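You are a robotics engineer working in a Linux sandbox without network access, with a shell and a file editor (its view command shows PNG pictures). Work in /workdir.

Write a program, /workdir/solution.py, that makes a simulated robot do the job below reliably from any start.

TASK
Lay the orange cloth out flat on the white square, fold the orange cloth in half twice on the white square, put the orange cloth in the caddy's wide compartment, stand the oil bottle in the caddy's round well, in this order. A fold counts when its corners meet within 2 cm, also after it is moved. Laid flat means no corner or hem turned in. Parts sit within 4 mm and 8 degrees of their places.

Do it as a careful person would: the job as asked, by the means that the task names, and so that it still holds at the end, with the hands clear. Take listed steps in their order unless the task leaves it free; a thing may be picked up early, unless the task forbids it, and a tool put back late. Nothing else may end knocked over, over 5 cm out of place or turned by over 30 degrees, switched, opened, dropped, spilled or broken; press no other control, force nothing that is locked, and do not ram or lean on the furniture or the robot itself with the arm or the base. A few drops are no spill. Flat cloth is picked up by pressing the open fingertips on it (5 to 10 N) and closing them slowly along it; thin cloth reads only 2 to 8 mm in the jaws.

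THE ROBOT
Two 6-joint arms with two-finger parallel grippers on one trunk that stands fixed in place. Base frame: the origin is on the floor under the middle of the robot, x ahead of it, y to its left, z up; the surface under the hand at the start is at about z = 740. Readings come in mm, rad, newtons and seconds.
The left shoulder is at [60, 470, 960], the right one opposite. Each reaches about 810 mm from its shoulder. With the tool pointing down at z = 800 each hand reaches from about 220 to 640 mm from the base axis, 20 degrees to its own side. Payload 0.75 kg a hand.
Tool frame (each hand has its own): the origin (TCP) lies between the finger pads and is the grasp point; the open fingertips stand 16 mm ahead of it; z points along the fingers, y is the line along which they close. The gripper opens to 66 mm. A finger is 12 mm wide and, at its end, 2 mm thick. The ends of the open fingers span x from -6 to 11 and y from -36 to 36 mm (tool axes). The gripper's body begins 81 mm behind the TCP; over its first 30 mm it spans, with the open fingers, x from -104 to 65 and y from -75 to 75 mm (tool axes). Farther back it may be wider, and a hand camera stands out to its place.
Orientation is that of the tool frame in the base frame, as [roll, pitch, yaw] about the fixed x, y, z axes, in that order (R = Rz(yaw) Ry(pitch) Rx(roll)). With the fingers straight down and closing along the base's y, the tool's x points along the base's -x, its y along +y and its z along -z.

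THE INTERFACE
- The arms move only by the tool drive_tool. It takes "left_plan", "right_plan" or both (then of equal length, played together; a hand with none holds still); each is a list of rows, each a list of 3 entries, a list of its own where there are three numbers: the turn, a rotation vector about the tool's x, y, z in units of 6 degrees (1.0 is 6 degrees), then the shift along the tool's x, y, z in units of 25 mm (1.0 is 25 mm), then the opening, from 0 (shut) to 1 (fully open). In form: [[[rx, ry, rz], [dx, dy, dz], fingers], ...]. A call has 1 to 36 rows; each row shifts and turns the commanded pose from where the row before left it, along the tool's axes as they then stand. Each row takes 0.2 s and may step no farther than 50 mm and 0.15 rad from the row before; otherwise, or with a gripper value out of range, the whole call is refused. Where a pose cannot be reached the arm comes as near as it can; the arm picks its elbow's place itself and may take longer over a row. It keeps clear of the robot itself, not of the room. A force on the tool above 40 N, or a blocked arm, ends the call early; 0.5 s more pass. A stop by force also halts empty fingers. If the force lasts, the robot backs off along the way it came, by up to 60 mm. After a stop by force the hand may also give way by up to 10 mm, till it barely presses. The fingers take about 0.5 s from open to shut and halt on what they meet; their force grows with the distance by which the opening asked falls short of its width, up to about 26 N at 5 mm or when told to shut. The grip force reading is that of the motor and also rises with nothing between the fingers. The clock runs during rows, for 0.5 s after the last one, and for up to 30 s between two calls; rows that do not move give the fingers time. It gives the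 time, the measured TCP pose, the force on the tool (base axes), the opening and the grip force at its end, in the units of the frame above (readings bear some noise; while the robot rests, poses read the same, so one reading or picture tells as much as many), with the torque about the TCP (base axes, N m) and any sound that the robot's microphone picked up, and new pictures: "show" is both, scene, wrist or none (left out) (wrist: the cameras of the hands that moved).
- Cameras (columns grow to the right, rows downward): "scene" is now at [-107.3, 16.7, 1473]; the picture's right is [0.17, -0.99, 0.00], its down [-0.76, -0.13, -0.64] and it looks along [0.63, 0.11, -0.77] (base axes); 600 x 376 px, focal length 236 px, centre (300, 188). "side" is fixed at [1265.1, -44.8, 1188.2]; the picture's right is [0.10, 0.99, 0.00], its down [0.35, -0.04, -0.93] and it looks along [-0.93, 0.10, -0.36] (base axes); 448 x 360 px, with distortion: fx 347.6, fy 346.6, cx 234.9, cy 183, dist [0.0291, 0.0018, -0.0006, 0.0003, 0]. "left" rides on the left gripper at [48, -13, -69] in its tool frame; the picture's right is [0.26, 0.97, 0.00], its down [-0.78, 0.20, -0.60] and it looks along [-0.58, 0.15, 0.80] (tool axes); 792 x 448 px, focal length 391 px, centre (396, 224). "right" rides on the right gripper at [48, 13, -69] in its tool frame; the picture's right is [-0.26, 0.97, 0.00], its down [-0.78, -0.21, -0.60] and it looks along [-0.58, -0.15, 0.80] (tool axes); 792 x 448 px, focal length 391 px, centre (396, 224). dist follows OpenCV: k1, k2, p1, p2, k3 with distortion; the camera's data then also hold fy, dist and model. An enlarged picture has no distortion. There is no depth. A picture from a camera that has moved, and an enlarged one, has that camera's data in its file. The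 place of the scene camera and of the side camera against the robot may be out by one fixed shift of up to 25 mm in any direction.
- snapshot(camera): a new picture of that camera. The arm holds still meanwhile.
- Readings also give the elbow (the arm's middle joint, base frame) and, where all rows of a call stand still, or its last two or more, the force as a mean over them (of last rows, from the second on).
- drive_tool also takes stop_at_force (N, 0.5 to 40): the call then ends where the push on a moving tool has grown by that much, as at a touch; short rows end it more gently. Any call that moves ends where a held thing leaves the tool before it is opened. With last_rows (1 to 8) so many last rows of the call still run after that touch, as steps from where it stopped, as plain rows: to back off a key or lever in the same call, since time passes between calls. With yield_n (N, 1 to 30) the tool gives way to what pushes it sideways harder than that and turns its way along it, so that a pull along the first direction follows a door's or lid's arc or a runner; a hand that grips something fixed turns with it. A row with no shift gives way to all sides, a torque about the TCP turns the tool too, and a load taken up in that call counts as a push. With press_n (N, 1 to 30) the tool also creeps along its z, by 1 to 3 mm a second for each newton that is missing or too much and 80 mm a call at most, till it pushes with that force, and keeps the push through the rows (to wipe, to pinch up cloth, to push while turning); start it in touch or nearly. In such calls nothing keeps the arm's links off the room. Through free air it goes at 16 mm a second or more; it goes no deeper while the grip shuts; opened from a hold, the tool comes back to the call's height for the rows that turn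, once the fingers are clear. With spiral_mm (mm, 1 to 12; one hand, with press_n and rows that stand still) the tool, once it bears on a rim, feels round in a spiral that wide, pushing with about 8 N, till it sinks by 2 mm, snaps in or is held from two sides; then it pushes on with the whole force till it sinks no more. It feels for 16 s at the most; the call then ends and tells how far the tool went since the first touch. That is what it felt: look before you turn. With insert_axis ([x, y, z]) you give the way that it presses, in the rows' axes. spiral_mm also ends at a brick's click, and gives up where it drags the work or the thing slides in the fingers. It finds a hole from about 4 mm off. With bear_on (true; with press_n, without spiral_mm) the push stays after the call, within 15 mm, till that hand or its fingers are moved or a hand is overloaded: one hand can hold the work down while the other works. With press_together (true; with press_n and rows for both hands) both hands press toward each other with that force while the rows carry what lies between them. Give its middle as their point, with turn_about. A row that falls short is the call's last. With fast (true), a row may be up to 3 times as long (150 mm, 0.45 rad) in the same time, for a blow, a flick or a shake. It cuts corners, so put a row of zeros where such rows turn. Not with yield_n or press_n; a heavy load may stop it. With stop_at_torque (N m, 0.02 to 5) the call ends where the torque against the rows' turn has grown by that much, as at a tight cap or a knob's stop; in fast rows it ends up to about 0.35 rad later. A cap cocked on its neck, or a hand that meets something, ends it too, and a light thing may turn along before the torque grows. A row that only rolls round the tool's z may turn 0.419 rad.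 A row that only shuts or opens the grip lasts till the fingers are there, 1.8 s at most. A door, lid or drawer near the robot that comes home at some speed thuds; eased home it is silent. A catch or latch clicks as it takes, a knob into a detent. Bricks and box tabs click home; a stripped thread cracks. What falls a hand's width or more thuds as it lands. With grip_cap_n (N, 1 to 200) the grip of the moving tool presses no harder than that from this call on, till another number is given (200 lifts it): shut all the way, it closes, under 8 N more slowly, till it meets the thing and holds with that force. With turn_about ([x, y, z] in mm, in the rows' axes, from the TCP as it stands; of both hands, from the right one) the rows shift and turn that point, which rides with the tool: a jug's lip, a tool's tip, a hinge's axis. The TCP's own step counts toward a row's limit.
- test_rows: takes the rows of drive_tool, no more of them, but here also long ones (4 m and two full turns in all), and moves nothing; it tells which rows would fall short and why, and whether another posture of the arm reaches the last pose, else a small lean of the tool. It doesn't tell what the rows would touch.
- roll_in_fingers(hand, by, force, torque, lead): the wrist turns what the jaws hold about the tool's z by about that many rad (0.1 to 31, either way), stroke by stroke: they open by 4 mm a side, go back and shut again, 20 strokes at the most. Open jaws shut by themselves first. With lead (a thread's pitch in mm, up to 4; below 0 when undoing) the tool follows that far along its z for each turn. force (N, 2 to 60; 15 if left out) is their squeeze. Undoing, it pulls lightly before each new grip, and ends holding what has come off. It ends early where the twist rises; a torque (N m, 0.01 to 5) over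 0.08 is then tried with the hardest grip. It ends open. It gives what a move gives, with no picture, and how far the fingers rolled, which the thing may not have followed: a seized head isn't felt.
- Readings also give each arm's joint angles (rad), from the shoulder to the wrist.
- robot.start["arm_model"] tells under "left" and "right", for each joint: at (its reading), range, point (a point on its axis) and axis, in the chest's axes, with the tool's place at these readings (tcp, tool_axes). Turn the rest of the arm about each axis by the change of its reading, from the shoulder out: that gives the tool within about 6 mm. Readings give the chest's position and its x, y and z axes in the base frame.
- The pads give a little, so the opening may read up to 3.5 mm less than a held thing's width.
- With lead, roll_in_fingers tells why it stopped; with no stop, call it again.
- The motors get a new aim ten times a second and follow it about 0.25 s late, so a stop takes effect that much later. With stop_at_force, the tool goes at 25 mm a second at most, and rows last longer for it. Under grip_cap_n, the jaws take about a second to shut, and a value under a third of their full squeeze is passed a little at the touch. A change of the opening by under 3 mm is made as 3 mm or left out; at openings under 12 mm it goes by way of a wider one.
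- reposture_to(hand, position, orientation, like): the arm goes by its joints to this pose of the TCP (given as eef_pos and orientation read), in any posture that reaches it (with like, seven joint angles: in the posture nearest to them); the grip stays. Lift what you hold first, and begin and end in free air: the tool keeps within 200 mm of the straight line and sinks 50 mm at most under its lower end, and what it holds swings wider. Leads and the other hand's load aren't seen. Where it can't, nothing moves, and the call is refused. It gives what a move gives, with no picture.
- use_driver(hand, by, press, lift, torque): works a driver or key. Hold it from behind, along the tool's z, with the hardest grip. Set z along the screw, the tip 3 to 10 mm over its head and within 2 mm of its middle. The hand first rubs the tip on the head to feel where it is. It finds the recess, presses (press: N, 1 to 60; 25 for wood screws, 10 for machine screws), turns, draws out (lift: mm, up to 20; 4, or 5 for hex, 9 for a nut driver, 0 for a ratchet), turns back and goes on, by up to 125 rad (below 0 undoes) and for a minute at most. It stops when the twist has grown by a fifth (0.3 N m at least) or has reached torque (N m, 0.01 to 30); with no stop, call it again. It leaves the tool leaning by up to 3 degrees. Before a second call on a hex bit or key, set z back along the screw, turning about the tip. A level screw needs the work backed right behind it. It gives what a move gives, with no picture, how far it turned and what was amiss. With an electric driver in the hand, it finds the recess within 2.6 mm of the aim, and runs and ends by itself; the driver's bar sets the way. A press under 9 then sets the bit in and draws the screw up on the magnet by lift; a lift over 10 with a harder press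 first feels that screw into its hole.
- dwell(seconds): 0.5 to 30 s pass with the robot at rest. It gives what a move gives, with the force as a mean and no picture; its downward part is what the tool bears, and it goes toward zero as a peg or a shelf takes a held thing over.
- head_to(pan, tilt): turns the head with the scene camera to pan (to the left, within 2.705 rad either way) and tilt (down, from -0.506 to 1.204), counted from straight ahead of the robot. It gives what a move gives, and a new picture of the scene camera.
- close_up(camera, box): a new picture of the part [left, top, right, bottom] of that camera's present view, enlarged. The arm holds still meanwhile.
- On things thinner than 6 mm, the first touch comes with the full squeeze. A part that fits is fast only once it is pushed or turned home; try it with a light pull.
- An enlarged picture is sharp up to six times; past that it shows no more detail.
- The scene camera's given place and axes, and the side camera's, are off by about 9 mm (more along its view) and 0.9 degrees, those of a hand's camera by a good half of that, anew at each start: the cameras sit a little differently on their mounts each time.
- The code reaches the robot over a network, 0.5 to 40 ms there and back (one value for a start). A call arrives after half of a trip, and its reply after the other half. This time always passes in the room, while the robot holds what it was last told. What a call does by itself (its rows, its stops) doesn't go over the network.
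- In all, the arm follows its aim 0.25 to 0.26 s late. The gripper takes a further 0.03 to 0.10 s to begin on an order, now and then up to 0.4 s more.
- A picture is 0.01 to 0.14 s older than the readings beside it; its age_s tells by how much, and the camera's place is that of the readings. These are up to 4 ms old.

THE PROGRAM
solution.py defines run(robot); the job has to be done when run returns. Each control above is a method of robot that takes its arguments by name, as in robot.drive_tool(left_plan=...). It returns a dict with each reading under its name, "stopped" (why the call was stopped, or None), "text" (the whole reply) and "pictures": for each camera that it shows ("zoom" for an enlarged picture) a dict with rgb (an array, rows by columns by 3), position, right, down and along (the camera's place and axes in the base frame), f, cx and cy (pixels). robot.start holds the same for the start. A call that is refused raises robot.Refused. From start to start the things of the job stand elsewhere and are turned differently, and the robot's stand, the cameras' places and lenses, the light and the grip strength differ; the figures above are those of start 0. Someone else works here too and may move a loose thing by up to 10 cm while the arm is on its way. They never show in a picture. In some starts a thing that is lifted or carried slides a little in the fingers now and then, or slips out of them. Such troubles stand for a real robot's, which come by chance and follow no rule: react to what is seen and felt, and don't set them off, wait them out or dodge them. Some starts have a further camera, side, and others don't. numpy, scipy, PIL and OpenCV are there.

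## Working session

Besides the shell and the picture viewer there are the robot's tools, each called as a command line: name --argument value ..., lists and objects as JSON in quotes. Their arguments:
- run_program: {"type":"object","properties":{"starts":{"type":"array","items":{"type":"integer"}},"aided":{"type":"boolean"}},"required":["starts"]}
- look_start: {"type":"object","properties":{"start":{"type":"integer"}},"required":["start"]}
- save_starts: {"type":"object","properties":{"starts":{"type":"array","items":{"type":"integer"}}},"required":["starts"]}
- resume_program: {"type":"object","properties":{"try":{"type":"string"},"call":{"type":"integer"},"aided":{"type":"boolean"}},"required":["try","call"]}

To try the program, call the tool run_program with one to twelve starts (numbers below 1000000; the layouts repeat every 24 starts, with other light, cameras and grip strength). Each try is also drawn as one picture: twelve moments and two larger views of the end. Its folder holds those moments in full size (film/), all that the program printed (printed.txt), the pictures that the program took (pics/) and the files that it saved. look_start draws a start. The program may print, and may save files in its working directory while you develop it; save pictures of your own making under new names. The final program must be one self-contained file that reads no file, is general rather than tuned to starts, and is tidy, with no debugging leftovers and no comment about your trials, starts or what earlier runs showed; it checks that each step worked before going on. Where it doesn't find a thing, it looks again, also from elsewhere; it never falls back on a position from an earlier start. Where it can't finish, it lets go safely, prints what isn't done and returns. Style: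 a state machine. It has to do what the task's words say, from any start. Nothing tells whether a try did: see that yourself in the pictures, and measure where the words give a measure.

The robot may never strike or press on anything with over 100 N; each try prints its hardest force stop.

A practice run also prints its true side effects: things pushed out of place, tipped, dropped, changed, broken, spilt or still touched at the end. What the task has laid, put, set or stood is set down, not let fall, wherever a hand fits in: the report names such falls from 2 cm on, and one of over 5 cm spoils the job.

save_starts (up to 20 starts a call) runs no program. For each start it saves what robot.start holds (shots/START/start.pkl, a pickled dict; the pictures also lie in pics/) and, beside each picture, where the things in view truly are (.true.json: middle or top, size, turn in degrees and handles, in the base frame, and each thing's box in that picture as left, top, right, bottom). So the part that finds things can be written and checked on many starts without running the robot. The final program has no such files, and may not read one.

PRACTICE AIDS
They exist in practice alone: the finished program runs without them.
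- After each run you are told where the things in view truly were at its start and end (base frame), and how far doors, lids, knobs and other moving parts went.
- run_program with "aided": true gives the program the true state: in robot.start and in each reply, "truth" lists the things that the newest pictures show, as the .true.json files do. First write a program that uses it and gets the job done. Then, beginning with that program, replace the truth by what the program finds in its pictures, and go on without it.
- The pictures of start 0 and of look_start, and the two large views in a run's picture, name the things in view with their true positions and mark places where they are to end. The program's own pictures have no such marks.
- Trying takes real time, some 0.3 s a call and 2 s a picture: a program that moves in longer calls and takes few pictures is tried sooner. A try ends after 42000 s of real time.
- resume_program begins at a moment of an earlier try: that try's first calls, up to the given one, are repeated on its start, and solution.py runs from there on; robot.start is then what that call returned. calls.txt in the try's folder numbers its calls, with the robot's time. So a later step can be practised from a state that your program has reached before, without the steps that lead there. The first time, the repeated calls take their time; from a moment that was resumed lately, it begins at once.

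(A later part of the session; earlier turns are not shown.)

```bash
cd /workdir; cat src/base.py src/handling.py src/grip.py
```

```text
"""Lay a cloth flat, fold it twice, put it in a caddy and stand a bottle in the caddy's well.

Lengths are in mm and angles in rad, in the base frame. A pose is (tip, axes): the point between
the fingertips and the tool's axes as columns.
"""
import collections
import copy
import re

import cv2
import numpy as np
from scipy import ndimage, optimize
from scipy.spatial.transform import Rotation

HANDS = ("left", "right")
SIDE = {"left": 1.0, "right": -1.0}
OTHER = {"left": "right", "right": "left"}
SHOULDER = {hand: np.array([60.0, 470.0 * SIDE[hand], 960.0]) for hand in HANDS}
UPPER_ARM, FOREARM, WRIST_TO_TIP, TCP_TO_TIP = 305.9, 300.0, 216.0, 16.0
WRIST_REACH, TIP_REACH = 586.0, 772.0
LOWEST_ELBOW = (302.0, 47.0)
FRICTION = np.array([1.5, 3.3, 5.9, 3.2, 2.8, 3.1]) / 1000
LOADED_FRICTION = np.array([0.0, 9.7, 0.0, 0.0, 0.0, 0.0]) / 1000
SAG = np.array([0.0, 20.2, 12.9, 0.0, 0.0, 0.0]) / 1000
COMPLIANCE = np.array([0.0, 2.2, 3.0, 0.0, 12.0, 0.0]) / 1e6  # rad per N mm
REVERSAL = np.array([1.0, 3.0, 3.0, 3.0, 3.0, 3.0]) / 1000
FULL_OPEN = 66.0
FINGER_CORNERS = np.array([[8.3, -33.8, 0.0], [8.3, 33.8, 0.0]])
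STAND_FRONT, STAND_TOP = 208.0, 833.0
UP = np.array([0.0, 0.0, 1.0])

TABLE = 740.0
TABLE_FRONT, TABLE_RIGHT = 300.0, 550.0  # from the middle of the white square
SQUARE = 380.0
CLOTH = 300.0
CADDY_TOP, CADDY_FLOOR = TABLE + 40.0, TABLE + 6.0
COMPARTMENT = np.array([196.0, 190.0])
WELL, WELL_TO_COMPARTMENT = 41.5, 126.5
BOTTLE, BOTTLE_HEIGHT, CAP, CAP_HEIGHT = 40.0, 114.0, 23.5, 16.0


# ---------------------------------------------------------------- geometry

def norm(v):
    return float(np.linalg.norm(v))


def unit(v):
    return np.asarray(v, float) / (norm(v) + 1e-12)


def heading(angle):
    return np.array([np.cos(angle), np.sin(angle)])


def bearing(v):
    return float(np.arctan2(v[1], v[0]))


def wrapped(angle, period=2 * np.pi):
    return (angle + period / 2) % period - period / 2


def cross2(a, b):
    return a[..., 0] * b[..., 1] - a[..., 1] * b[..., 0]


def turned(points, angle):
    c, s = np.cos(angle), np.sin(angle)
    return np.asarray(points, float) @ np.array([[c, s], [-s, c]])


def raised(points, z):
    points = np.asarray(points, float)[..., :2]
    return np.concatenate([points, np.full_like(points[..., :1], z)], -1)


def rectangle(middle, size, yaw=0.0):
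    return middle[:2] + turned(np.array([[-0.5, -0.5], [0.5, -0.5], [0.5, 0.5], [-0.5, 0.5]]) * size, yaw)


def spin(vector):
    return cv2.Rodrigues(np.asarray(vector, float))[0]


def attitude(yaw=0.0, tilt=0.0):
    """Tool axes with the fingers down, leaning by tilt toward the heading yaw; the jaws close level."""
    return spin(UP * yaw) @ spin([0.0, -tilt, 0.0]) @ np.diag([-1.0, 1.0, -1.0])


# ---------------------------------------------------------------- the arms

def radial(hand, point):
    return bearing(np.asarray(point)[:2] - SHOULDER[hand][:2])


def extension(hand, tip, axes):
    """How far the arm is stretched; low poses count for more, since the elbow stays above the shoulder."""
    wrist = tip - WRIST_TO_TIP * axes[:, 2] - SHOULDER[hand]
    from_elbow = np.hypot(max(norm(wrist[:2]) - LOWEST_ELBOW[0], 0.0), min(wrist[2] - LOWEST_ELBOW[1], 0.0))
    return max(norm(wrist), WRIST_REACH + from_elbow - (FOREARM - 8.0))


def joint_lines(hand, tip, axes):
    """A point on each joint's axis, and the axis, with the elbow up."""
    shoulder, wrist = SHOULDER[hand], tip - WRIST_TO_TIP * axes[:, 2]
    along, length = unit(wrist - shoulder), norm(wrist - shoulder)
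    across = unit(np.cross(UP, along))
    foot = (UPPER_ARM ** 2 - FOREARM ** 2 + length ** 2) / (2 * length)
    elbow = shoulder + foot * along + np.sqrt(max(UPPER_ARM ** 2 - foot ** 2, 0.0)) * np.cross(along, across)
    forearm = unit(wrist - elbow)
    return ([shoulder, shoulder, elbow, wrist, wrist, wrist],
            [UP, across, across, forearm, unit(np.cross(forearm, axes[:, 2])), axes[:, 2]])


def wrist_bend(hand, tip, axes):
    """How far the tool is bent down from the forearm's line; at zero the wrist locks."""
    _, lines = joint_lines(hand, tip, axes)
    return float(np.arctan2(np.cross(lines[3], axes[:, 2]) @ lines[1], lines[3] @ axes[:, 2]))


def wrist_roll(hand, tip, axes):
    """The angle of the last joint, which can't pass half a turn."""
    bend = joint_lines(hand, tip, axes)[1][4]
    return float(np.arctan2(np.cross(axes[:, 1], bend) @ axes[:, 2], bend @ axes[:, 1]))


def swing_and_twist(hand, before, after):
    """The swing of the tool's z and the twist about it from one pose to another, the way round that the wrist can go."""
    normal = np.cross(before[1][:, 2], after[1][:, 2])
    swing = unit(normal) * np.arctan2(norm(normal), before[1][:, 2] @ after[1][:, 2])
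    swung = spin(swing) @ before[1]
    twist = bearing(swung.T @ after[1][:, 0])
    roll = wrist_roll(hand, *before)
    roll += wrapped(wrist_roll(hand, after[0], swung) - roll) - twist
    return swing, twist + 2 * np.pi * np.round(roll / (2 * np.pi))


def displaced(lines, offsets, tip, axes):
    """The pose after each joint has turned by its offset."""
    for point, axis, angle in list(zip(*lines, offsets))[::-1]:
        turn = spin(axis * angle)
        tip, axes = point + turn @ (tip - point), turn @ axes
    return tip, axes


def within_reach(hand, tip, axes):
    """The axes, leant away from the shoulder or toward it just as far as the arm needs."""
    across = raised(heading(radial(hand, tip) + np.pi / 2), 0.0)
    for _ in range(180):
        if extension(hand, tip, axes) <= WRIST_REACH:
            break
        axes = spin(-0.01 * across) @ axes
    for _ in range(90):
        back = spin(0.01 * across) @ axes
        if wrist_bend(hand, tip, axes) >= 0.3 or extension(hand, tip, back) > WRIST_REACH:
            break
        axes = back
    return axes


def lean_from(partner, place, yaw):
    """The tilt that keeps a hand's body clear of the other hand."""
    if partner is None:
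        return 0.0
    toward = partner[:2] - place[:2]
    return float(heading(yaw) @ unit(toward) * np.interp(norm(toward), [220.0, 310.0], [0.45, 0.0]))


def level_attitude(hand, tip, yaw, partner=None):
    """The most upright (yaw, tilt) with level jaws, as near to yaw as the arm reaches; or None."""
    outward = radial(hand, tip)
    wanted = wrapped(yaw - outward, np.pi)
    for share in np.linspace(1.0, 0.0, 11):
        swing = wanted * share
        for tilt in np.arange(max(0.0, lean_from(partner, tip, outward + swing)), 0.81, 0.02):
            if extension(hand, tip, attitude(outward + swing, tilt)) <= WRIST_REACH - 3:
                if abs(np.sin(swing)) * np.sin(tilt) < 0.3:
                    return outward + swing, tilt
                break
    return None


def joint_turns(lines, before, after):
    """How far each joint turns on a short way between two poses."""
    effect = np.array([np.append(np.cross(axis, after[0] - point), 200 * axis) for point, axis in zip(*lines)]).T
    change = np.append(after[0] - before[0], 200 * Rotation.from_matrix(after[1] @ before[1].T).as_rotvec())
    return np.linalg.solve(effect.T @ effect + 25 * np.eye(6), effect.T @ change)


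def levers(lines, place):
    """For each joint, the lever of a downward force at this place."""
    return np.array([axis @ np.cross(place - point, -UP) for point, axis in zip(*lines)])


def joint_lag(lines, tip, axes, trend, push):
    """How far each joint rests from its command: by weight, by friction against its trend (-1 to 1) and by a push down."""
    load = levers(lines, tip - 120 * axes[:, 2]) / 500
    return SAG * load - trend * (FRICTION + LOADED_FRICTION * load) - push * COMPLIANCE * levers(lines, tip)


class Arms:
    """Drives both hands to true poses, allowing for the joints' offsets, sag and friction."""

    def __init__(self, robot):
        self.robot = robot
        self.last = robot.start
        self.offsets = {hand: np.zeros(6) for hand in HANDS}
        self.trend = {hand: np.zeros(6) for hand in HANDS}
        self.opening = {hand: self.width(hand) if self.width(hand) > 12 else 0.0 for hand in HANDS}
        self.sent, self.aims = {}, {}
        for hand in HANDS:
            self.take_over(hand)

    def take_over(self, hand):
        """Rows are relative to the robot's own command; this makes that command known, as after a stop."""
        tip, axes = self.pose(hand)
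        self.trend[hand] = np.zeros(6)
        for retreat in (0.0, 20.0):
            self.aims[hand] = tip + retreat * unit(SHOULDER[hand] - tip), axes
            self.sent[hand] = sent_tip, sent_axes = self.command(hand, self.aims[hand], self.trend[hand], 0.0)
            try:
                self.last = self.robot.reposture_to(
                    hand=hand, position=(sent_tip - TCP_TO_TIP * sent_axes[:, 2]).tolist(),
                    orientation=Rotation.from_matrix(sent_axes).as_euler("xyz").tolist(), like=self.last[hand + "_joint angles"])
                return
            except self.robot.Refused:
                continue
        self.sent[hand], self.aims[hand] = self.reading(hand), self.pose(hand)

    def command(self, hand, pose, trend, push):
        """What the robot has to be told for the tool to come to rest in this true pose."""
        lines = joint_lines(hand, *pose)
        return displaced(lines, -self.offsets[hand] - joint_lag(lines, *pose, trend, push), *pose)

    def reading(self, hand):
        axes = Rotation.from_euler("xyz", self.last[hand + "_orientation"]).as_matrix()
        return np.array(self.last[hand + "_eef_pos"]) + TCP_TO_TIP * axes[:, 2], axes

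    def pose(self, hand):
        reading = self.reading(hand)
        return displaced(joint_lines(hand, *reading), self.offsets[hand], *reading)

    def aim(self, hand):
        return self.aims[hand]

    def miss(self, hand):
        return self.pose(hand)[0] - self.aims[hand][0]

    def width(self, hand):
        return self.last[hand + "_grip_width"]

    def rows(self, hand, track):
        """The rows for a track, the command and trend that they end with, and whether they fell behind."""
        rows, behind = [], False
        (tip, axes), before, trend = self.sent[hand], self.aims[hand], self.trend[hand]
        for *wanted, opening, push in track:
            lines = joint_lines(hand, *wanted)
            trend = np.clip(trend + joint_turns(lines, before, wanted) / REVERSAL, -1, 1)
            if push:
                trend[1:3] = np.sign(levers(lines, wanted[0])[1:3])
            new_tip, new_axes = self.command(hand, wanted, trend, push)
            shift = axes.T @ (new_tip - TCP_TO_TIP * new_axes[:, 2] - tip + TCP_TO_TIP * axes[:, 2])
            turn = Rotation.from_matrix(axes.T @ new_axes).as_rotvec()
            behind = norm(shift) > 50.0 or norm(turn) > 0.152
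            shift = shift * min(1.0, 49.5 / (norm(shift) + 1e-9)) * (norm(shift) > 0.02)
            turn = turn * min(1.0, 0.148 / (norm(turn) + 1e-9)) * (norm(turn) > 1e-4)
            rows.append([(np.degrees(turn) / 6).tolist(), (shift / 25).tolist(),
                         float(np.clip(opening / FULL_OPEN, 0, 1))])
            new_axes = axes @ spin(turn)
            tip, axes = tip + axes @ shift + TCP_TO_TIP * (new_axes[:, 2] - axes[:, 2]), new_axes
            before = wanted
        return rows, (tip, axes), trend, behind

    def play(self, tracks, through_slips=True, **options):
        """Plays a (tip, axes, opening, downward push) for each row and hand. False if something cut it short.

        Thin cloth that settles in the jaws reads like a slip, so the caller checks whether it is really gone.
        """
        count = len(next(iter(tracks.values())))
        first, spare = 0, 3
        while first < count:
            plans = {hand: self.rows(hand, track[first:first + 36]) for hand, track in tracks.items()}
            if spare and count - first < 36 and any(plan[3] for plan in plans.values()):
                tracks = {hand: track + track[-1:] for hand, track in tracks.items()}
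                count, spare = count + 1, spare - 1
                continue
            self.last = self.robot.drive_tool(**{hand + "_plan": plans[hand][0] for hand in plans}, **options)
            stopped = self.last["stopped"] or ""
            cut = bool(stopped) or "out of reach" in self.last["text"]
            for hand, (rows, end, trend, _) in plans.items():
                self.sent[hand], self.trend[hand], self.opening[hand] = end, trend, rows[-1][2] * FULL_OPEN
                self.aims[hand] = tracks[hand][first + len(rows) - 1][:2]
            for hand in HANDS if cut else ():
                self.take_over(hand)
            slip = re.search(r"row (\d+).*left the tool", stopped)
            if cut and not (slip and through_slips):
                return False
            first += int(slip.group(1)) if slip else 36
        return True

    def move(self, paths, speed=220.0, push=0.0, **options):
        """Moves hands together through equally many waypoints (tip, axes, opening); None keeps a value."""
        now = {hand: (*self.aim(hand), self.opening[hand]) for hand in paths}
        tracks = {hand: [] for hand in paths}
        for points in zip(*paths.values()):
            goals, turns, count = {}, {}, 1.0
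            for hand, point in zip(paths, points):
                tip, axes, opening = (old if new is None else new
                                      for old, new in zip(now[hand], (*point, None, None)))
                tip = tip - unit(tip - SHOULDER[hand]) * max(0.0, norm(tip - SHOULDER[hand]) - TIP_REACH)
                goals[hand] = (tip, within_reach(hand, tip, axes), opening)
                turns[hand] = swing_and_twist(hand, now[hand][:2], goals[hand][:2])
                count = max(count, norm(tip - now[hand][0]) / (0.2 * speed), norm(np.append(*turns[hand])) / 0.135)
            for share in np.linspace(0, 1, int(np.ceil(count - 1e-6)) + 1)[1:]:
                for hand in paths:
                    tip = now[hand][0] + share * (goals[hand][0] - now[hand][0])
                    swing, twist = turns[hand]
                    axes = within_reach(hand, tip, spin(share * swing) @ now[hand][1] @ spin(share * twist * UP))
                    opening = goals[hand][2]
                    if opening > 12:
                        opening = max(12.0, now[hand][2] + share * (opening - now[hand][2]))
                    tracks[hand].append((tip, axes, opening, push))
            now = goals
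        return self.play(tracks, **options)

    def rest(self, hands, rows=1, **options):
        return self.play({hand: [(*self.aim(hand), self.opening[hand], 0.0)] * rows for hand in hands}, **options)


# ---------------------------------------------------------------- handling cloth

PRESS = 9.0  # newtons
CREEP = 1.4 * UP  # a row that doesn't move at all would wait for the fingers


class Pinch:
    """Where a hand is to pinch: the outer finger's spot, the way from it to the inner finger, and the opening.

    The inner finger stays put while the jaws shut, unless the pinch is centred. Partner is the other hand's place,
    and thickness is what the jaws read at least when they have a good hold.
    """

    def __init__(self, hand, outer, inward, opening, centred=False, partner=None, stance=None, thickness=1.45):
        self.hand, self.opening, self.centred, self.thickness = hand, opening, centred, thickness
        self.middle = outer + unit(inward) * opening / 2
        outward = heading(radial(hand, self.middle))
        utmost = self.middle + outward * (6.0 + max(0.0, outward @ unit(inward)) * opening / 2 * (not centred))
        self.stance = stance or level_attitude(hand, raised(utmost, TABLE), bearing(inward) + np.pi / 2, partner)
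        if self.middle[0] < STAND_FRONT + 7 + 0.1 * abs(self.middle[1] - SHOULDER[hand][1]):
            self.stance = None
        if self.stance:
            self.yaw, self.tilt = self.stance
            self.axes = attitude(self.yaw, self.tilt)
            self.sign = np.sign(self.axes[:2, 1] @ inward)
            self.line = self.sign * self.axes[:2, 1]
            self.askew = abs(float(cross2(self.line, unit(inward))))

    @classmethod
    def at_tip(cls, hand, tip, partner=None, opening=30.0):
        """A small bite of a tip, along its middle line; a larger one would crease it for good."""
        return cls(hand, tip.place - 2.0 * tip.inward, tip.inward, opening, partner=partner)

    @classmethod
    def along_hem(cls, hand, place, along, inside, inset, opening, centred=False):
        """A pleat across a hem, with both fingers on the cloth even where the jaws can't be set parallel to it."""
        across = turned(unit(along), np.pi / 2)
        across *= np.sign(across @ inside)
        pinch = cls(hand, place - opening / 2 * unit(along) + inset * across, along, opening, centred)
        if pinch.stance:
            pinch.middle = pinch.middle + across * max(0.0, pinch.askew * opening / 2 - 2.0)
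        return pinch

    def touch(self):
        """The tool's tip when the fingers touch down."""
        pad = np.clip(2.5 + 20 * self.tilt, -4.0, 9.0)
        return raised(self.middle - pad * self.axes[:2, 0], touch_height(self.axes))

    def face_about(self):
        """The same pinch with the hand turned by half a turn."""
        self.yaw, self.tilt, self.sign = wrapped(self.yaw + np.pi), -self.tilt, -self.sign
        self.axes = attitude(self.yaw, self.tilt)

    def rolled(self, angle):
        """The axes with the outer finger raised by this angle."""
        return spin(angle * raised(turned(self.line, np.pi / 2), 0.0)) @ self.axes

    def widen(self, more):
        self.opening += more
        if not self.centred:
            self.middle = self.middle + self.line * (more / 2 + 3.0)


def touch_height(axes):
    return TABLE + 0.5 + 9.0 * norm(axes[:2, 2])


class Handler:
    """The hands' moves with the cloth."""

    def __init__(self, arms):
        self.arms = arms
        self.held = {}
        self.nudge = 25.0

    def holds(self, *hands):
        return all(hand in self.held and 0.7 < self.arms.width(hand) < 14 for hand in hands)

    def hover(self, spots):
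        """Steers the tips till they stand right above their spots. Gives the aims that this took."""
        aims = dict(spots)
        for _ in range(3):
            self.arms.move({hand: [(aim + 7 * UP,)] for hand, aim in aims.items()}, speed=60)
            off = {hand: raised(self.arms.pose(hand)[0] - spot, 0.0) for hand, spot in spots.items()}
            if max(map(norm, off.values())) < 0.9:
                break
            aims = {hand: aims[hand] - 0.8 * np.clip(off[hand], -6, 6) for hand in spots}
        return aims

    def press_on(self, spots):
        """From just above, sets each tip on its spot and presses. Gives the poses that keep up the push."""
        arms = self.arms
        arms.play({hand: [(spot + height * UP, arms.aim(hand)[1], arms.opening[hand], push)
                          for height, push in ((4.0, 0.0), (0.5, 0.0), (0.0, PRESS))] for hand, spot in spots.items()})
        return {hand: (raised(spot, arms.pose(hand)[0][2] - 0.5), arms.aim(hand)[1]) for hand, spot in spots.items()}

    def shut_on(self, pinches):
        spots = {p.hand: p.touch() for p in pinches}
        poses, tracks = self.press_on(self.hover(spots) if pinches[0].centred else spots), {}
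        for p in pinches:
            tip, axes = poses[p.hand]
            slide = 0.0 if p.centred else p.sign / 2
            tracks[p.hand] = [(tip + slide * (p.opening - width) * axes[:, 1] + CREEP * (0.5 - row % 2), axes, width, PRESS)
                              for row, width in enumerate((*np.linspace(p.opening, 13.0, 6)[1:], 0.0, 0.0), 1)]
            self.held[p.hand] = p
        self.arms.play(tracks)

    def pinch(self, pinches, from_side=0.0):
        """Presses the open fingertips on the cloth and shuts them. True if every hand then holds some."""
        arms = self.arms
        if not arms.move({p.hand: [(p.touch() + [0, SIDE[p.hand] * from_side, 80], p.axes, p.opening),
                                   (p.touch() + 40 * UP,), (p.touch() + 12 * UP,)] for p in pinches}):
            return False
        self.shut_on(pinches)
        missed = [p for p in pinches if arms.width(p.hand) < p.thickness]
        if missed:
            for p in missed:
                p.widen(10.0)
            arms.move({p.hand: [(arms.aim(p.hand)[0] + UP, None, 20.0), (arms.aim(p.hand)[0] + 2 * UP, None, p.opening),
                                (arms.aim(p.hand)[0] + 20 * UP,), (p.touch() + 16 * UP,)] for p in missed})
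            self.shut_on(missed)
        return self.holds(*(p.hand for p in pinches))

    def let_go(self, hands, sweep=(0.0, 0.0), floor=TABLE):
        """Opens the jaws close above the floor and lifts them; a sweep lays over the flap that stood in them."""
        arms, paths = self.arms, {}
        high = [hand for hand in hands if self.holds(hand) and arms.aim(hand)[0][2] > floor + 25]
        for nearer in (0.0, 0.2, 0.2) if high else ():
            places = {hand: arms.aim(hand)[0] + nearer * (SHOULDER[hand] - arms.aim(hand)[0]) for hand in high}
            if arms.move({hand: [(raised(place, floor + 18),)] for hand, place in places.items()}, speed=120):
                break
        for hand in hands:
            tip = arms.aim(hand)[0]
            away = tip + raised(sweep, 0.0)
            paths[hand] = [(tip + CREEP, None, 16.0), (tip, None, 16.0 if any(sweep) else 36.0),
                           (tip + CREEP,), (away,), (away + 45 * UP,)]
            self.held.pop(hand, None)
        arms.move(paths, speed=110)

    def drag(self, strokes):
        """Presses the fingertips on the cloth and slides it: (from, to) for each hand. False if out of reach."""
        stances = {hand: level_attitude(hand, raised(max(ends, key=lambda p: norm(p - SHOULDER[hand][:2])), TABLE),
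                                        radial(hand, ends[1]), strokes[OTHER[hand]][1]) for hand, ends in strokes.items()}
        if not all(stances.values()):
            return False
        arms = self.arms
        axes = {hand: attitude(*stance) for hand, stance in stances.items()}
        spots = {hand: raised(strokes[hand][0], touch_height(axes[hand])) for hand in strokes}
        if not arms.move({hand: [(spot + 70 * UP, axes[hand], 16.0), (spot + 12 * UP,)] for hand, spot in spots.items()}):
            return False
        poses = self.press_on(spots)
        arms.move({hand: [(poses[hand][0] + raised(end - start, 0.0),)] for hand, (start, end) in strokes.items()}, 70, PRESS)
        arms.move({hand: [(arms.aim(hand)[0] + 45 * UP,)] for hand in strokes}, speed=110)
        return True

    def stroke(self, pinches, steps):
        """The inner finger pins the cloth while the outer one goes through (opening, height above the cloth) steps."""
        arms = self.arms

        def pose(p, pin, width, lift):
            return pin + raised(-p.line * width / 2, lift / 2), p.rolled(lift / width), width

        pins = {p.hand: p.touch() + raised(p.line * p.opening / 2, 0.0) for p in pinches}
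        starts = {p.hand: pose(p, pins[p.hand], *steps[0]) for p in pinches}
        if not arms.move({hand: [(tip + 70 * UP, axes, width), (tip + 35 * UP,), (tip + 12 * UP,)]
                          for hand, (tip, axes, width) in starts.items()}):
            return
        pressed = self.press_on({hand: start[0] for hand, start in starts.items()})
        arms.play({p.hand: [(*pose(p, pins[p.hand] + pressed[p.hand][0] - starts[p.hand][0], *step), PRESS)
                            for step in steps[1:]] for p in pinches})
        arms.move({p.hand: [(arms.aim(p.hand)[0] + 50 * UP,)] for p in pinches}, speed=130)

    def smooth(self, pinches):
        """A pinch backward: the outer finger skims over the corner and unfolds what lies on top of it."""
        self.stroke(pinches, list(zip(np.linspace(13.0, FULL_OPEN, 9), np.linspace(2.6, 0.8, 9))))

    def uncurl(self, pinches):
        """A smoothed corner still points up. Held down and nudged inward, it gets a slight crease the other way."""
        self.stroke(pinches, [(13.0, 2.6), (19.0, 2.2), (25.0, 1.6), (30.0, 0.8), (34.0, 0.0), (34.0, -0.3),
                              (30.0, -0.3), (self.nudge, -0.3)])

    @staticmethod
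    def trail(length, travel, slack=20.0, last=6.0):
        """(distance, height) of a hand that lays hanging cloth down: level at first, so that its end trails."""
        laid = min(25 + slack, 0.3 * length)
        return [(0.0, length + slack), (travel - length + laid - 10, length - laid), (travel - 25, last + 12), (travel, last)]

    def lay_kite(self, start, end):
        """Hangs the cloth from the right hand and draws it out on the table. True if the hand still holds it."""
        arms = self.arms
        tip, upright = arms.aim("right")[0], attitude(bearing(end - start) + np.pi / 2)
        arms.move({"right": [(raised(tip[:2] + 25 * self.held["right"].line, TABLE + 90),)]})
        if self.holds("right"):
            arms.move({"right": [(raised((tip[:2] + start) / 2, TABLE + 380), upright), (raised(start, TABLE + 445), upright)]})
            self.put_down({"right": [(raised(start + gone * unit(end - start), TABLE + height), upright)
                                     for gone, height in self.trail(392.0, norm(end - start), 32.0, 14.0)]})
        return self.holds("right")

    def put_down(self, paths, speed=200.0):
        self.arms.move(paths, speed=speed)

    def lay(self, start, end, length, span, ease=16.0, splay=None):
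        """Both hands lift the cloth till it hangs by this length, stretch it across the way and lay it from start to end.

        Jaws that hold corners are turned to the splay, which keeps the hem between them from rolling over.
        True if both hands still hold the cloth.
        """
        arms = self.arms
        tips = {hand: arms.pose(hand)[0][:2] for hand in HANDS}
        middle, line = (tips["left"] + tips["right"]) / 2, tips["left"] - tips["right"]
        turn = wrapped(np.pi / 2 - bearing(line))
        yaws = {hand: radial(hand, tips[hand]) + wrapped(bearing(arms.aim(hand)[1][:2, 1]) - np.pi / 2 - radial(hand, tips[hand]))
                for hand in HANDS}
        twists = {hand: 0.0 if splay is None else -SIDE[hand] * splay - wrapped(yaws[hand] - bearing(line), np.pi) for hand in HANDS}

        def waypoint(hand, place, height, share, width, twisted=0.0):
            half = SIDE[hand] * width / 2 * heading(bearing(line) + share * turn)
            tip = raised(place + half, TABLE + height)
            yaw = yaws[hand] + share * turn + twisted * twists[hand]
            yaw = np.clip(yaw, radial(hand, tip) - 2.6, radial(hand, tip) + 2.6)
            return tip, attitude(yaw, lean_from(place - half, tip, yaw))

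        arms.move({hand: [(raised(tips[hand] - SIDE[hand] * ease / 2 * unit(line), TABLE + 45),)] for hand in HANDS})
        if not self.holds(*HANDS):
            return False
        lift, down = {}, {}
        for hand in HANDS:
            lift[hand] = [waypoint(hand, middle + share * (start - middle), np.interp(share, [0.0, 0.8], [90.0, length + 35]),
                                   share, norm(line) - ease, share / 2) for share in np.linspace(0, 1, 6)]
            lift[hand].append(waypoint(hand, start, length + 35, 1.0, span, 0.5))
            down[hand] = [waypoint(hand, start + gone * unit(end - start), height, 1.0, span, twisted)
                          for (gone, height), twisted in zip(self.trail(length, norm(end - start)), (0.5, 0.7, 1.0, 1.0))]
            tip, axes = down[hand][-1]
            yaw = bearing(axes[:2, 1]) - np.pi / 2
            if extension(hand, tip, axes) > WRIST_REACH:
                stance = level_attitude(hand, raised(tip, TABLE), yaw)
                if stance:
                    axes = attitude(*stance) @ spin(np.pi * UP * (abs(wrapped(stance[0] - yaw)) > np.pi / 2))
            down[hand][-2:] = [(tip + 9 * norm(axes[:2, 2]) * UP, axes) for tip, _ in down[hand][-2:]]
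        arms.move(lift)
        self.put_down(down)
        return self.holds(*HANDS)

    def fan(self, target):
        """The left hand carries its end of a strip's spine over to the other end, and lets go there.

        It first peels the strip back along the diagonal, then circles the spine's middle, so the flap is never slack.
        """
        arms = self.arms
        start = arms.pose("left")[0][:2]
        along = unit(target - start)
        across = turned(along, np.pi / 2)
        pivot = (start + target) / 2 - 17 * across
        yaw = wrapped(bearing(arms.aim("left")[1][:2, 1]) - np.pi / 2)

        def mirrored(angle, height, share=1.0):
            normal = turned(along, angle)
            return (raised(start + 2 * share * normal * ((pivot - start) @ normal), TABLE + height),
                    attitude(yaw - share * (np.pi - 2 * angle)))

        peel = [mirrored(np.pi / 4, height, share) for share, height in ((0.15, 35.0), (0.5, 75.0), (1.0, 40.0))]
        circle = [mirrored(np.pi / 4 * left, np.interp(left, [0.0, 0.15, 0.7, 1.0], [12.0, 35.0, 35.0, 40.0]))
                  for left in np.linspace(1, 0, 9)[1:]]
        arms.move({"left": peel + circle}, speed=110)
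        self.let_go(["left"], sweep=-22 * across, floor=TABLE + 4)


class BottleGrip:
    """Where the bottle's foot is in the tool frame, and how the hand's camera corrects the well's place."""

    def __init__(self, offset, tilt, well_error):
        self.offset, self.tilt, self.well_error = offset, tilt, well_error

    def foot(self, tip, axes):
        return tip + axes @ self.offset

    def pose(self, foot, lean):
        axes = attitude(radial("left", foot), self.tilt + lean)
        return foot - axes @ self.offset, axes
```

```bash
cd /workdir; cat src/job_look.py src/job_flat.py src/job_fold.py
```

```text
# ---------------------------------------------------------------- the job

NEAR, FAR = (3, 0), (2, 1)  # the corners for the left and the right hand
TURNED_IN = 9.5  # a corner that looks cut off by more is folded


class Job:
    """A state machine: each state is a method that acts, checks the outcome and gives the next state, or None."""

    STEPS = ("lay the cloth flat on the square", "fold it in half twice", "put it in the caddy", "stand the bottle in the well")
    HEAD_POSES = ((0.0, 0.85), (-0.25, 0.95), (0.25, 0.75))

    def __init__(self, robot):
        self.robot = robot
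        self.arms = Arms(robot)
        self.eyes = Eyes(robot, self.arms)
        self.handler = Handler(self.arms)
        self.done = [False] * len(self.STEPS)
        self.spent = collections.Counter()
        self.random = np.random.default_rng(0)
        self.square, self.view, self.cloth = None, None, None
        self.well, self.caddy_yaw, self.grip = None, 0.0, None
        self.just_held, self.flaps, self.cuts = [], [], None
        self.spine_end, self.inset = None, 0.0

    def spend(self, what, most):
        self.spent[what] += 1
        return self.spent[what] <= most

    # ------------------------------------------------------------ moving about and looking

    def park(self, hands=HANDS, wide=True):
        """Lifts the hands and takes them to the sides, out of the scene camera's way."""
        paths = {}
        for hand in hands:
            tip, axes = self.arms.aim(hand)
            place = np.array([340.0, 470.0 * SIDE[hand], 1010.0])
            if not wide:
                place = np.array([np.clip(tip[0], 330.0, 520.0), self.square[1] + 250.0 * SIDE[hand], 900.0])
                place[1] = SIDE[hand] * max(SIDE[hand] * place[1], 230.0)
            if norm(tip - place) > 30:
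                paths[hand] = [(raised(tip, max(tip[2], 840.0)), axes), (place, attitude(-0.3 * SIDE[hand]), 36.0)]
        if paths:
            self.arms.move(paths, speed=240)

    def step_aside(self):
        """Takes the left hand out of the view of the caddy and the bottle."""
        tip, axes = self.arms.aim("left")
        place = np.array([290.0, 610.0, 1030.0])
        if norm(tip - place) > 30:
            self.arms.move({"left": [(raised(tip, max(tip[2], 930.0)), axes), (place, attitude(0.5))]}, speed=240)

    def find_square(self):
        """Finds the white square, and from the hands' pictures of it how the arms and cameras truly sit."""
        self.park()
        self.eyes.turn_head(*self.HEAD_POSES[self.spent["square"]])
        middle = rough_square(self.eyes.scene(raised(rectangle(np.array([520.0, 20.0]), (680, 800)), TABLE)))
        if middle is not None:
            scene = self.eyes.scene(raised(rectangle(middle, SQUARE + 130), TABLE))
            self.square = self.eyes.calibrate(middle, scene, self.shots_around(middle))
        if self.square is not None:
            return self.take_tip
        return self.find_square if self.spend("square", len(self.HEAD_POSES) - 1) else None

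    def shots_around(self, middle):
        shots = {hand: [] for hand in HANDS}
        for around, distance, height in ((1.6, 370, 260), (2.4, 270, 330), (1.4, 250, 280), (1.8, 220, 180)):
            paths = {}
            for hand in HANDS:
                tip = raised(middle + distance * heading(SIDE[hand] * around), TABLE + height + 20 * self.spent["square"])
                tip[0] = np.clip(tip[0], 290.0, 560.0)
                toward = middle - tip[:2]
                paths[hand] = [(tip, attitude(bearing(toward), np.arctan2(norm(toward), height) - 0.42), FULL_OPEN)]
            self.arms.move(paths, speed=240)
            self.arms.rest(HANDS, show="wrist")
            for hand in HANDS:
                shots[hand].append(self.eyes.raw_wrist(hand))
        return shots

    def see_cloth(self):
        zone = rectangle(self.square + [0, -170], (680, 820))
        outline = orange_outline(self.eyes.scene(raised(zone, TABLE)), self.square)
        if outline is not None:
            low, high = outline.points.min(0), outline.points.max(0)
            zone = rectangle((low + high) / 2, np.maximum(high - low + 70, (200, 460)))
            self.view = self.eyes.scene(raised(zone, TABLE))
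            outline = orange_outline(self.view, self.square) or outline
        self.cloth = outline
        return outline

    def look_elsewhere(self, state):
        return state if self.spend('look', 1) else None

    def see_caddy(self):
        """Finds the well and the caddy's heading; a well that is hidden keeps its last place."""
        view = self.eyes.scene(raised(rectangle(self.square + [20, 420], (520, 560)), CADDY_TOP))
        well = find_well(view, self.square + [100, 330], 140)
        if well is not None:
            self.well, self.caddy_yaw = well, caddy_yaw(view, well)
        return view

    def on_table(self, pinch):
        offset = pinch.middle - self.square
        return bool(pinch.stance) and offset[0] > 14 - TABLE_FRONT and offset[1] > 14 - TABLE_RIGHT

    # ------------------------------------------------------------ states that lay the cloth flat

    def survey(self):
        """Looks at the free cloth and picks the next step from how open it lies."""
        self.done = [False] * len(self.STEPS)
        self.park(wide=False)
        cloth = self.see_cloth()
        if cloth is None:
            return self.look_elsewhere(self.survey)
        sheet = Sheet(cloth)
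        slack = 1.0 + 0.12 * np.clip(self.spent["lay"] - 3, 0, 4)
        turned_in = sheet.cuts > TURNED_IN * slack
        if self.lies_open(4.0):
            rounds, before, self.cuts = self.spent["smooth"], self.cuts, sheet.cuts
            self.flaps = [k for k in range(4) if rounds == 0 or turned_in[k] and (rounds == 1 or sheet.cuts[k] < before[k] - 3)]
            if self.flaps and self.spend("smooth", 4):
                return self.smooth_corners
        if not turned_in.any() and self.lies_open(1.4 * slack):
            if self.spend("uncurl", 1):
                return self.uncurl_corners
            if self.lies_open(slack) and self.lies_on_square():
                self.done[0] = True
                return self.fold_once
            if self.spend("tug", 2):
                return self.tug
        if cloth.area > 0.58 * CLOTH ** 2 and self.spent["hem"] < (6 if cloth.area > 0.85 * CLOTH ** 2 else 2):
            return self.take_hem
        return self.take_tip

    def lies_open(self, slack):
        """Whether the outline is a full square with straight sides."""
        sheet = Sheet(self.cloth)
        return (self.cloth.area > (1.02 - 0.035 * slack) * CLOTH ** 2 and sheet.fill > 1 - 0.015 * slack
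                and max(sheet.waviness) < 9 * slack)

    def lies_on_square(self):
        return np.abs(self.cloth.points - self.square).max() < SQUARE / 2 + 1 and abs(Sheet(self.cloth).yaw) < 0.13

    def flat_place(self):
        """Where the open cloth is best laid: on the square, as near to the hands' common reach as that allows."""
        return self.square + np.clip([470.0, 0.0] - self.square, [-22, -18], [22, 18])

    def corner_pinches(self, sheet, pair, insets, opening):
        """For the left and the right corner of a pair, as far as insets names them and the hands reach them."""
        pinches = [Pinch(hand, sheet.corners[k] + insets[k] * sheet.inward[k], sheet.inward[k], opening, partner=sheet.corners[other])
                   for hand, k, other in zip(HANDS, pair, pair[::-1]) if k in insets]
        pinches = [pinch for pinch in pinches if self.on_table(pinch)]
        if pinches:
            self.park([hand for hand in HANDS if hand not in (pinch.hand for pinch in pinches)], wide=False)
        return pinches

    def smooth_corners(self):
        """A corner that has been pinched stays folded over until a finger has pressed it flat."""
        sheet = Sheet(self.cloth)
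        insets = {k: max(-3.0, min(2 * sheet.gaps[k] - 42, sheet.gaps[k] - 4)) for k in self.flaps}
        for pair in (NEAR, FAR):
            pinches = self.corner_pinches(sheet, pair, insets, FULL_OPEN)
            if pinches:
                self.handler.smooth(pinches)
        return self.survey

    def uncurl_corners(self):
        """The near corners were the last ones held; if they stayed curled up they would stand off the folded cloth."""
        pinches = self.corner_pinches(Sheet(self.cloth), NEAR, dict.fromkeys(NEAR, 7.0), 34.0)
        if pinches:
            self.handler.uncurl(pinches)
        return self.survey

    def slide_to(self, place):
        """Two fingertips near the leading corners slide the open cloth to a place and pull it straight."""
        sheet = Sheet(self.cloth)
        ahead = 1.0 if place[0] > sheet.middle[0] else -1.0
        for behind, inside in ((32.0, 18.0), (45.0, 15.0), (60.0, 13.0), (80.0, 13.0), (110.0, 13.0)):
            strokes = {}
            for hand, index in zip(HANDS, FAR if ahead > 0 else NEAR):
                inset = np.array([ahead * behind, SIDE[hand] * inside])
                goal = place + np.array([ahead * np.mean(sheet.sides[::2]), SIDE[hand] * (sheet.sides[2 - int(ahead)] + 8)]) / 2
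                strokes[hand] = (sheet.corners[index] - turned(inset, sheet.yaw), goal - inset)
            if self.handler.drag(strokes):
                return True
        return False

    def tug(self):
        return self.survey if self.slide_to(self.flat_place()) else self.take_hem

    def take_tip(self):
        """The right hand takes the likeliest corner and draws the cloth out by it."""
        self.park()
        cloth = self.see_cloth()
        if cloth is None:
            return self.look_elsewhere(self.take_tip)
        tips = [(corner_odds(self.view, cloth, tip) + self.random.uniform(0.0, 0.3), tip) for tip in cloth.tips]
        tips += [(-9.0, Tip(point, unit(cloth.middle - point))) for point in cloth.points[::20]]
        choices = []
        for odds, tip in tips:
            pinch = Pinch.at_tip("right", tip, opening=30.0 + 8.0 * min(self.spent["miss"], 2))
            if self.on_table(pinch):
                again = any(norm(tip.place - spot) < 50 for spot in self.just_held)
                choices.append((odds - 0.5 * pinch.tilt - 2.0 * pinch.askew - 2.5 * again, pinch))
        self.just_held, self.spent["hem"] = [], 0
        if not choices:
            return self.fetch
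        pinch = max(choices, key=lambda choice: choice[0])[1]
        start = np.array([max(335.0, self.square[0] - 225), min(self.square[1] + 160, 175.0)])
        if self.handler.pinch([pinch]) and self.handler.lay_kite(start, start + 540 * heading(-1.36)):
            self.spent["miss"] = self.spent["tail"] = self.spent["apex"] = 0
            return self.take_tail
        self.spent["miss"] += 1
        self.handler.let_go(["right"])
        return self.take_tip

    def fetch(self):
        """The left hand brings cloth that the right one can't reach to the middle of the table."""
        cloth = self.cloth
        pinches = [Pinch("left", point, cloth.middle - point, 40.0) for point in cloth.points[::10]]
        pinches = [pinch for pinch in pinches if self.on_table(pinch)]
        if not pinches or not self.spend("fetch", 4):
            return None
        if self.handler.pinch([min(pinches, key=lambda pinch: pinch.tilt + pinch.askew + pinch.middle[1] / 500)]):
            self.arms.move({"left": [(self.arms.aim("left")[0] + 40 * UP,), (np.array([400.0, -60.0, TABLE + 40]),)]})
        self.handler.let_go(["left"])
        return self.take_tip

    def drop_anchor(self):
        self.just_held = [self.arms.pose("right")[0][:2]]
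        self.handler.let_go(list(self.handler.held) or ["right"])
        return self.take_tip

    def take_tail(self):
        """The left hand takes the hem near the far end; stretched between the hands, the cloth hangs as a triangle."""
        cloth = self.see_cloth()
        if cloth is None:
            return self.drop_anchor
        anchor = self.arms.pose("right")[0][:2]
        reaches = np.linalg.norm(cloth.points - anchor, axis=1)
        index = int(np.argmax(reaches))
        tail, choices = cloth.points[index], []
        for way in (1, -1):
            steps = int(np.clip(cloth.edge_from(index, way)[2] - 26, 46, 80) / Outline.STEP)
            before, spot, after = cloth.points[(index + way * steps + np.array([-9, 0, 9])) % len(reaches)]
            pinch = Pinch.along_hem("left", spot, way * (after - before), turned(after - before, np.pi / 2), 9.0, 36.0)
            spread = abs(cross2(unit(spot - tail), unit(anchor - tail)))
            if self.on_table(pinch) and spread > 0.4:
                choices.append((min(spread, 0.75) + steps / 100 - 0.2 * pinch.tilt, pinch))
        if not choices or reaches.max() < 352 - 14 * min(self.spent["short"], 3):
            self.spent["short"] += 1
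            return self.drop_anchor
        if not self.handler.pinch([max(choices, key=lambda choice: choice[0])[1]]):
            self.handler.let_go(["left"])
            self.park(["left"])
            return self.take_tail if self.spend("tail", 3) else self.drop_anchor
        span = norm(self.arms.pose("left")[0][:2] - anchor) + 5
        start = np.array([max(275.0, self.square[0] - 275), min(self.square[1] + 140, 175.0) - span / 2])
        if not self.handler.lay(start, start + [335, 0], 240.0, span):
            self.handler.let_go(HANDS)
            return self.survey
        self.handler.let_go(["left"])
        return self.take_apex

    def take_apex(self):
        """The triangle's apex is a neighbour of the held corner; by these two the cloth hangs open."""
        self.park(["left"], wide=False)
        cloth = self.see_cloth()
        if cloth is None or not self.handler.holds("right"):
            return self.drop_anchor
        anchor = self.arms.pose("right")[0][:2]
        apex = cloth.farthest(cloth.points @ heading(np.pi + 0.25))
        pinch = Pinch.at_tip("left", apex, anchor)
        if not (self.on_table(pinch) and 205 < norm(apex.place - anchor) < 335):
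            return self.drop_anchor
        if not self.handler.pinch([pinch]):
            self.handler.let_go(["left"])
            return self.take_apex if self.spend("apex", 3) else self.drop_anchor
        return self.lay_open

    def take_hem(self):
        """Both hands take two neighbouring corners of the roughly spread cloth.

        Taken by its far corners the cloth is laid down turned over, so what was tucked under comes to lie on top.
        """
        sheet, choices = Sheet(self.cloth), []
        is_open = self.lies_open(4.0)
        tips = sheet.tips
        if is_open:
            tips = [Tip(corner + gap * inward, inward) if cut > TURNED_IN else tip
                    for tip, corner, inward, gap, cut in zip(tips, sheet.corners, sheet.inward, sheet.gaps, sheet.cuts)]
        for pair in [FAR] if is_open and self.spent["back"] < 2 else (FAR, NEAR, (0, 1), (2, 3)):
            left, right = sorted((tips[k] for k in pair), key=lambda tip: -tip.place[1])
            line = left.place - right.place
            pinches = [Pinch.at_tip("left", left, right.place), Pinch.at_tip("right", right, left.place)]
            clean = left.cornerness + right.cornerness
            if (all(map(self.on_table, pinches)) and 205 < norm(line) < 335 and unit(line)[1] > 0.3
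                    and (clean > 1.2 or self.cloth.area > 0.75 * CLOTH ** 2)):
                again = sum(norm(tip.place - spot) < 60 for tip in (left, right) for spot in self.just_held)
                value = 0.5 * clean - 0.4 * again - sum(0.3 * p.tilt + p.askew for p in pinches) + unit(line)[1]
                choices.append((value + 0.4 * (pair == FAR) + self.random.uniform(0, 0.15), pinches))
        if not choices:
            if is_open and self.spend("back", 2):
                self.slide_to(np.array([max(430.0, self.square[0] - 125), 0.6 * self.square[1]]))
                self.park(wide=False)
                return self.take_hem if self.see_cloth() else self.survey
            return self.take_tip
        self.spent["hem"] += 1
        if not self.handler.pinch(max(choices, key=lambda choice: choice[0])[1]):
            self.handler.let_go(HANDS)
            return self.survey
        return self.lay_open

    def lay_open(self):
        """Hung by two corners, the cloth falls open; it is laid toward the robot so that the free hem trails."""
        span = norm(self.arms.pose("left")[0] - self.arms.pose("right")[0])
        span += np.clip(276 - span, 3, 16)
        y = self.flat_place()[1]
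        end = max(np.clip(self.square[0] - 155, 287.0, 315.0), self.square[0] - TABLE_FRONT + 35)
        farthest = SHOULDER["left"][0] + np.sqrt(745.0 ** 2 - (SHOULDER["left"][1] + abs(y) - span / 2) ** 2)
        self.handler.lay(np.array([min(end + 375, farthest), y]), np.array([end, y]), 288.0, span, splay=0.7)
        self.just_held = [self.arms.pose(hand)[0][:2] for hand in HANDS]
        self.handler.let_go(HANDS)
        self.spent["lay"] += 1
        self.spent["tug"] = self.spent["smooth"] = self.spent["uncurl"] = self.spent["back"] = 0
        return self.survey

    # ------------------------------------------------------------ states that fold the cloth and put it away

    def fold_once(self):
        """Lifted by the middles of its side hems, the cloth hangs in half; it is laid down so, spine first."""
        arms, corners = self.arms, Sheet(self.cloth).corners
        pinches = []
        for hand, near, far in (("left", 3, 2), ("right", 0, 1)):
            middle = (corners[near] + corners[far]) / 2
            pinches.append(Pinch.along_hem(hand, middle, corners[far] - corners[near], self.cloth.middle - middle, 11.0, 40.0, True))
        if not all(map(self.on_table, pinches)):
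            return self.take_hem
        if pinches[0].yaw < 0:
            pinches[0].face_about()  # the left hand needs half a turn to the right for the second fold
        if not self.handler.pinch(pinches):
            self.handler.let_go(HANDS)
            return self.survey
        self.inset = self.cloth.depth(arms.pose("left")[0])
        span = norm(arms.pose("left")[0] - arms.pose("right")[0])
        room = (SQUARE - np.mean(Sheet(self.cloth).sides[1::2])) / 2 - 8
        end = np.array([max(self.square[0] - 166, 345.0 if self.square[1] > -30 else 0.0),
                        self.square[1] + np.clip(60 - self.square[1], -room, room)])
        if not self.handler.lay(end + [230, 0], end, 132.0, span + 2, ease=4.0):
            self.handler.let_go(HANDS)
            return self.survey
        self.spine_end = arms.pose("right")[0][:2]
        self.handler.let_go(["right"], sweep=(-22.0, 0.0))
        return self.fold_twice

    def fold_twice(self):
        """The left hand, which has kept its hold, folds the strip's left half onto the right one."""
        self.park(["right"])
        sheet = Sheet(self.cloth) if self.see_cloth() else None
        start = self.arms.pose("left")[0][:2]
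        along = unit(self.spine_end - start)
        edge = sheet and crossing((start, along), (sheet.corners[0], unit(sheet.corners[1] - sheet.corners[0])))
        if edge is None or norm(edge - self.spine_end) > 35 or not 125 < sheet.sides[0] < 175:
            self.handler.let_go(["left"])
            return self.survey
        self.handler.fan(edge + turned([self.overshoot - self.inset, -self.shy], bearing(along)))
        return self.check_quarter

    def check_quarter(self):
        self.step_aside()
        if self.see_cloth() is None:
            return self.survey
        sides = Sheet(self.cloth).sides
        if sides.min() < 120 or sides.max() > 180:
            return self.survey
        self.done[1] = True
        return self.take_spine

    def take_spine(self):
        """The left hand takes the middle of the last fold, which faces the caddy and wraps all the layers."""
        self.see_caddy()
        if self.well is None:
            return self.look_elsewhere(self.check_quarter)
        corners = Sheet(self.cloth).corners
        inward = turned(unit(corners[2] - corners[3]), -np.pi / 2)
        pinch = Pinch("left", corners[2:].mean(0) - 6 * inward, inward, 40.0, stance=(bearing(inward) + np.pi / 2, 0.0))
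        if not self.on_table(pinch):
            return self.survey
        pinch.axes = within_reach("left", raised(pinch.middle + 24 * inward, TABLE), pinch.rolled(-0.18))
        if not self.handler.pinch([pinch]):
            self.handler.let_go(["left"])
            return self.check_quarter if self.spend("spine", 3) else None
        return self.stow_cloth

    def stow_cloth(self):
        """Trailing behind the hand, the folded cloth slides over the caddy's wall and sinks into the compartment."""
        arms = self.arms
        tip = arms.aim("left")[0]
        arms.move({"left": [(raised(tip[:2] - 25 * self.handler.held["left"].line, TABLE + 40), attitude(self.caddy_yaw))]}, speed=110)
        middle, way = self.well - WELL_TO_COMPARTMENT * heading(self.caddy_yaw), heading(self.caddy_yaw + np.pi / 2)
        path = ((-175, 75), (-40, 75), (42, 48), (72, 20))
        self.handler.put_down({"left": [(raised(middle + gone * way, TABLE + height), attitude(self.caddy_yaw))
                                        for gone, height in path]}, 110)
        self.handler.let_go(["left"], sweep=4 * way, floor=CADDY_FLOOR)
        return self.check_stowed

    def check_stowed(self):
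        self.step_aside()
        self.look_caddy()
        self.done[2] = True
        return self.take_bottle
```

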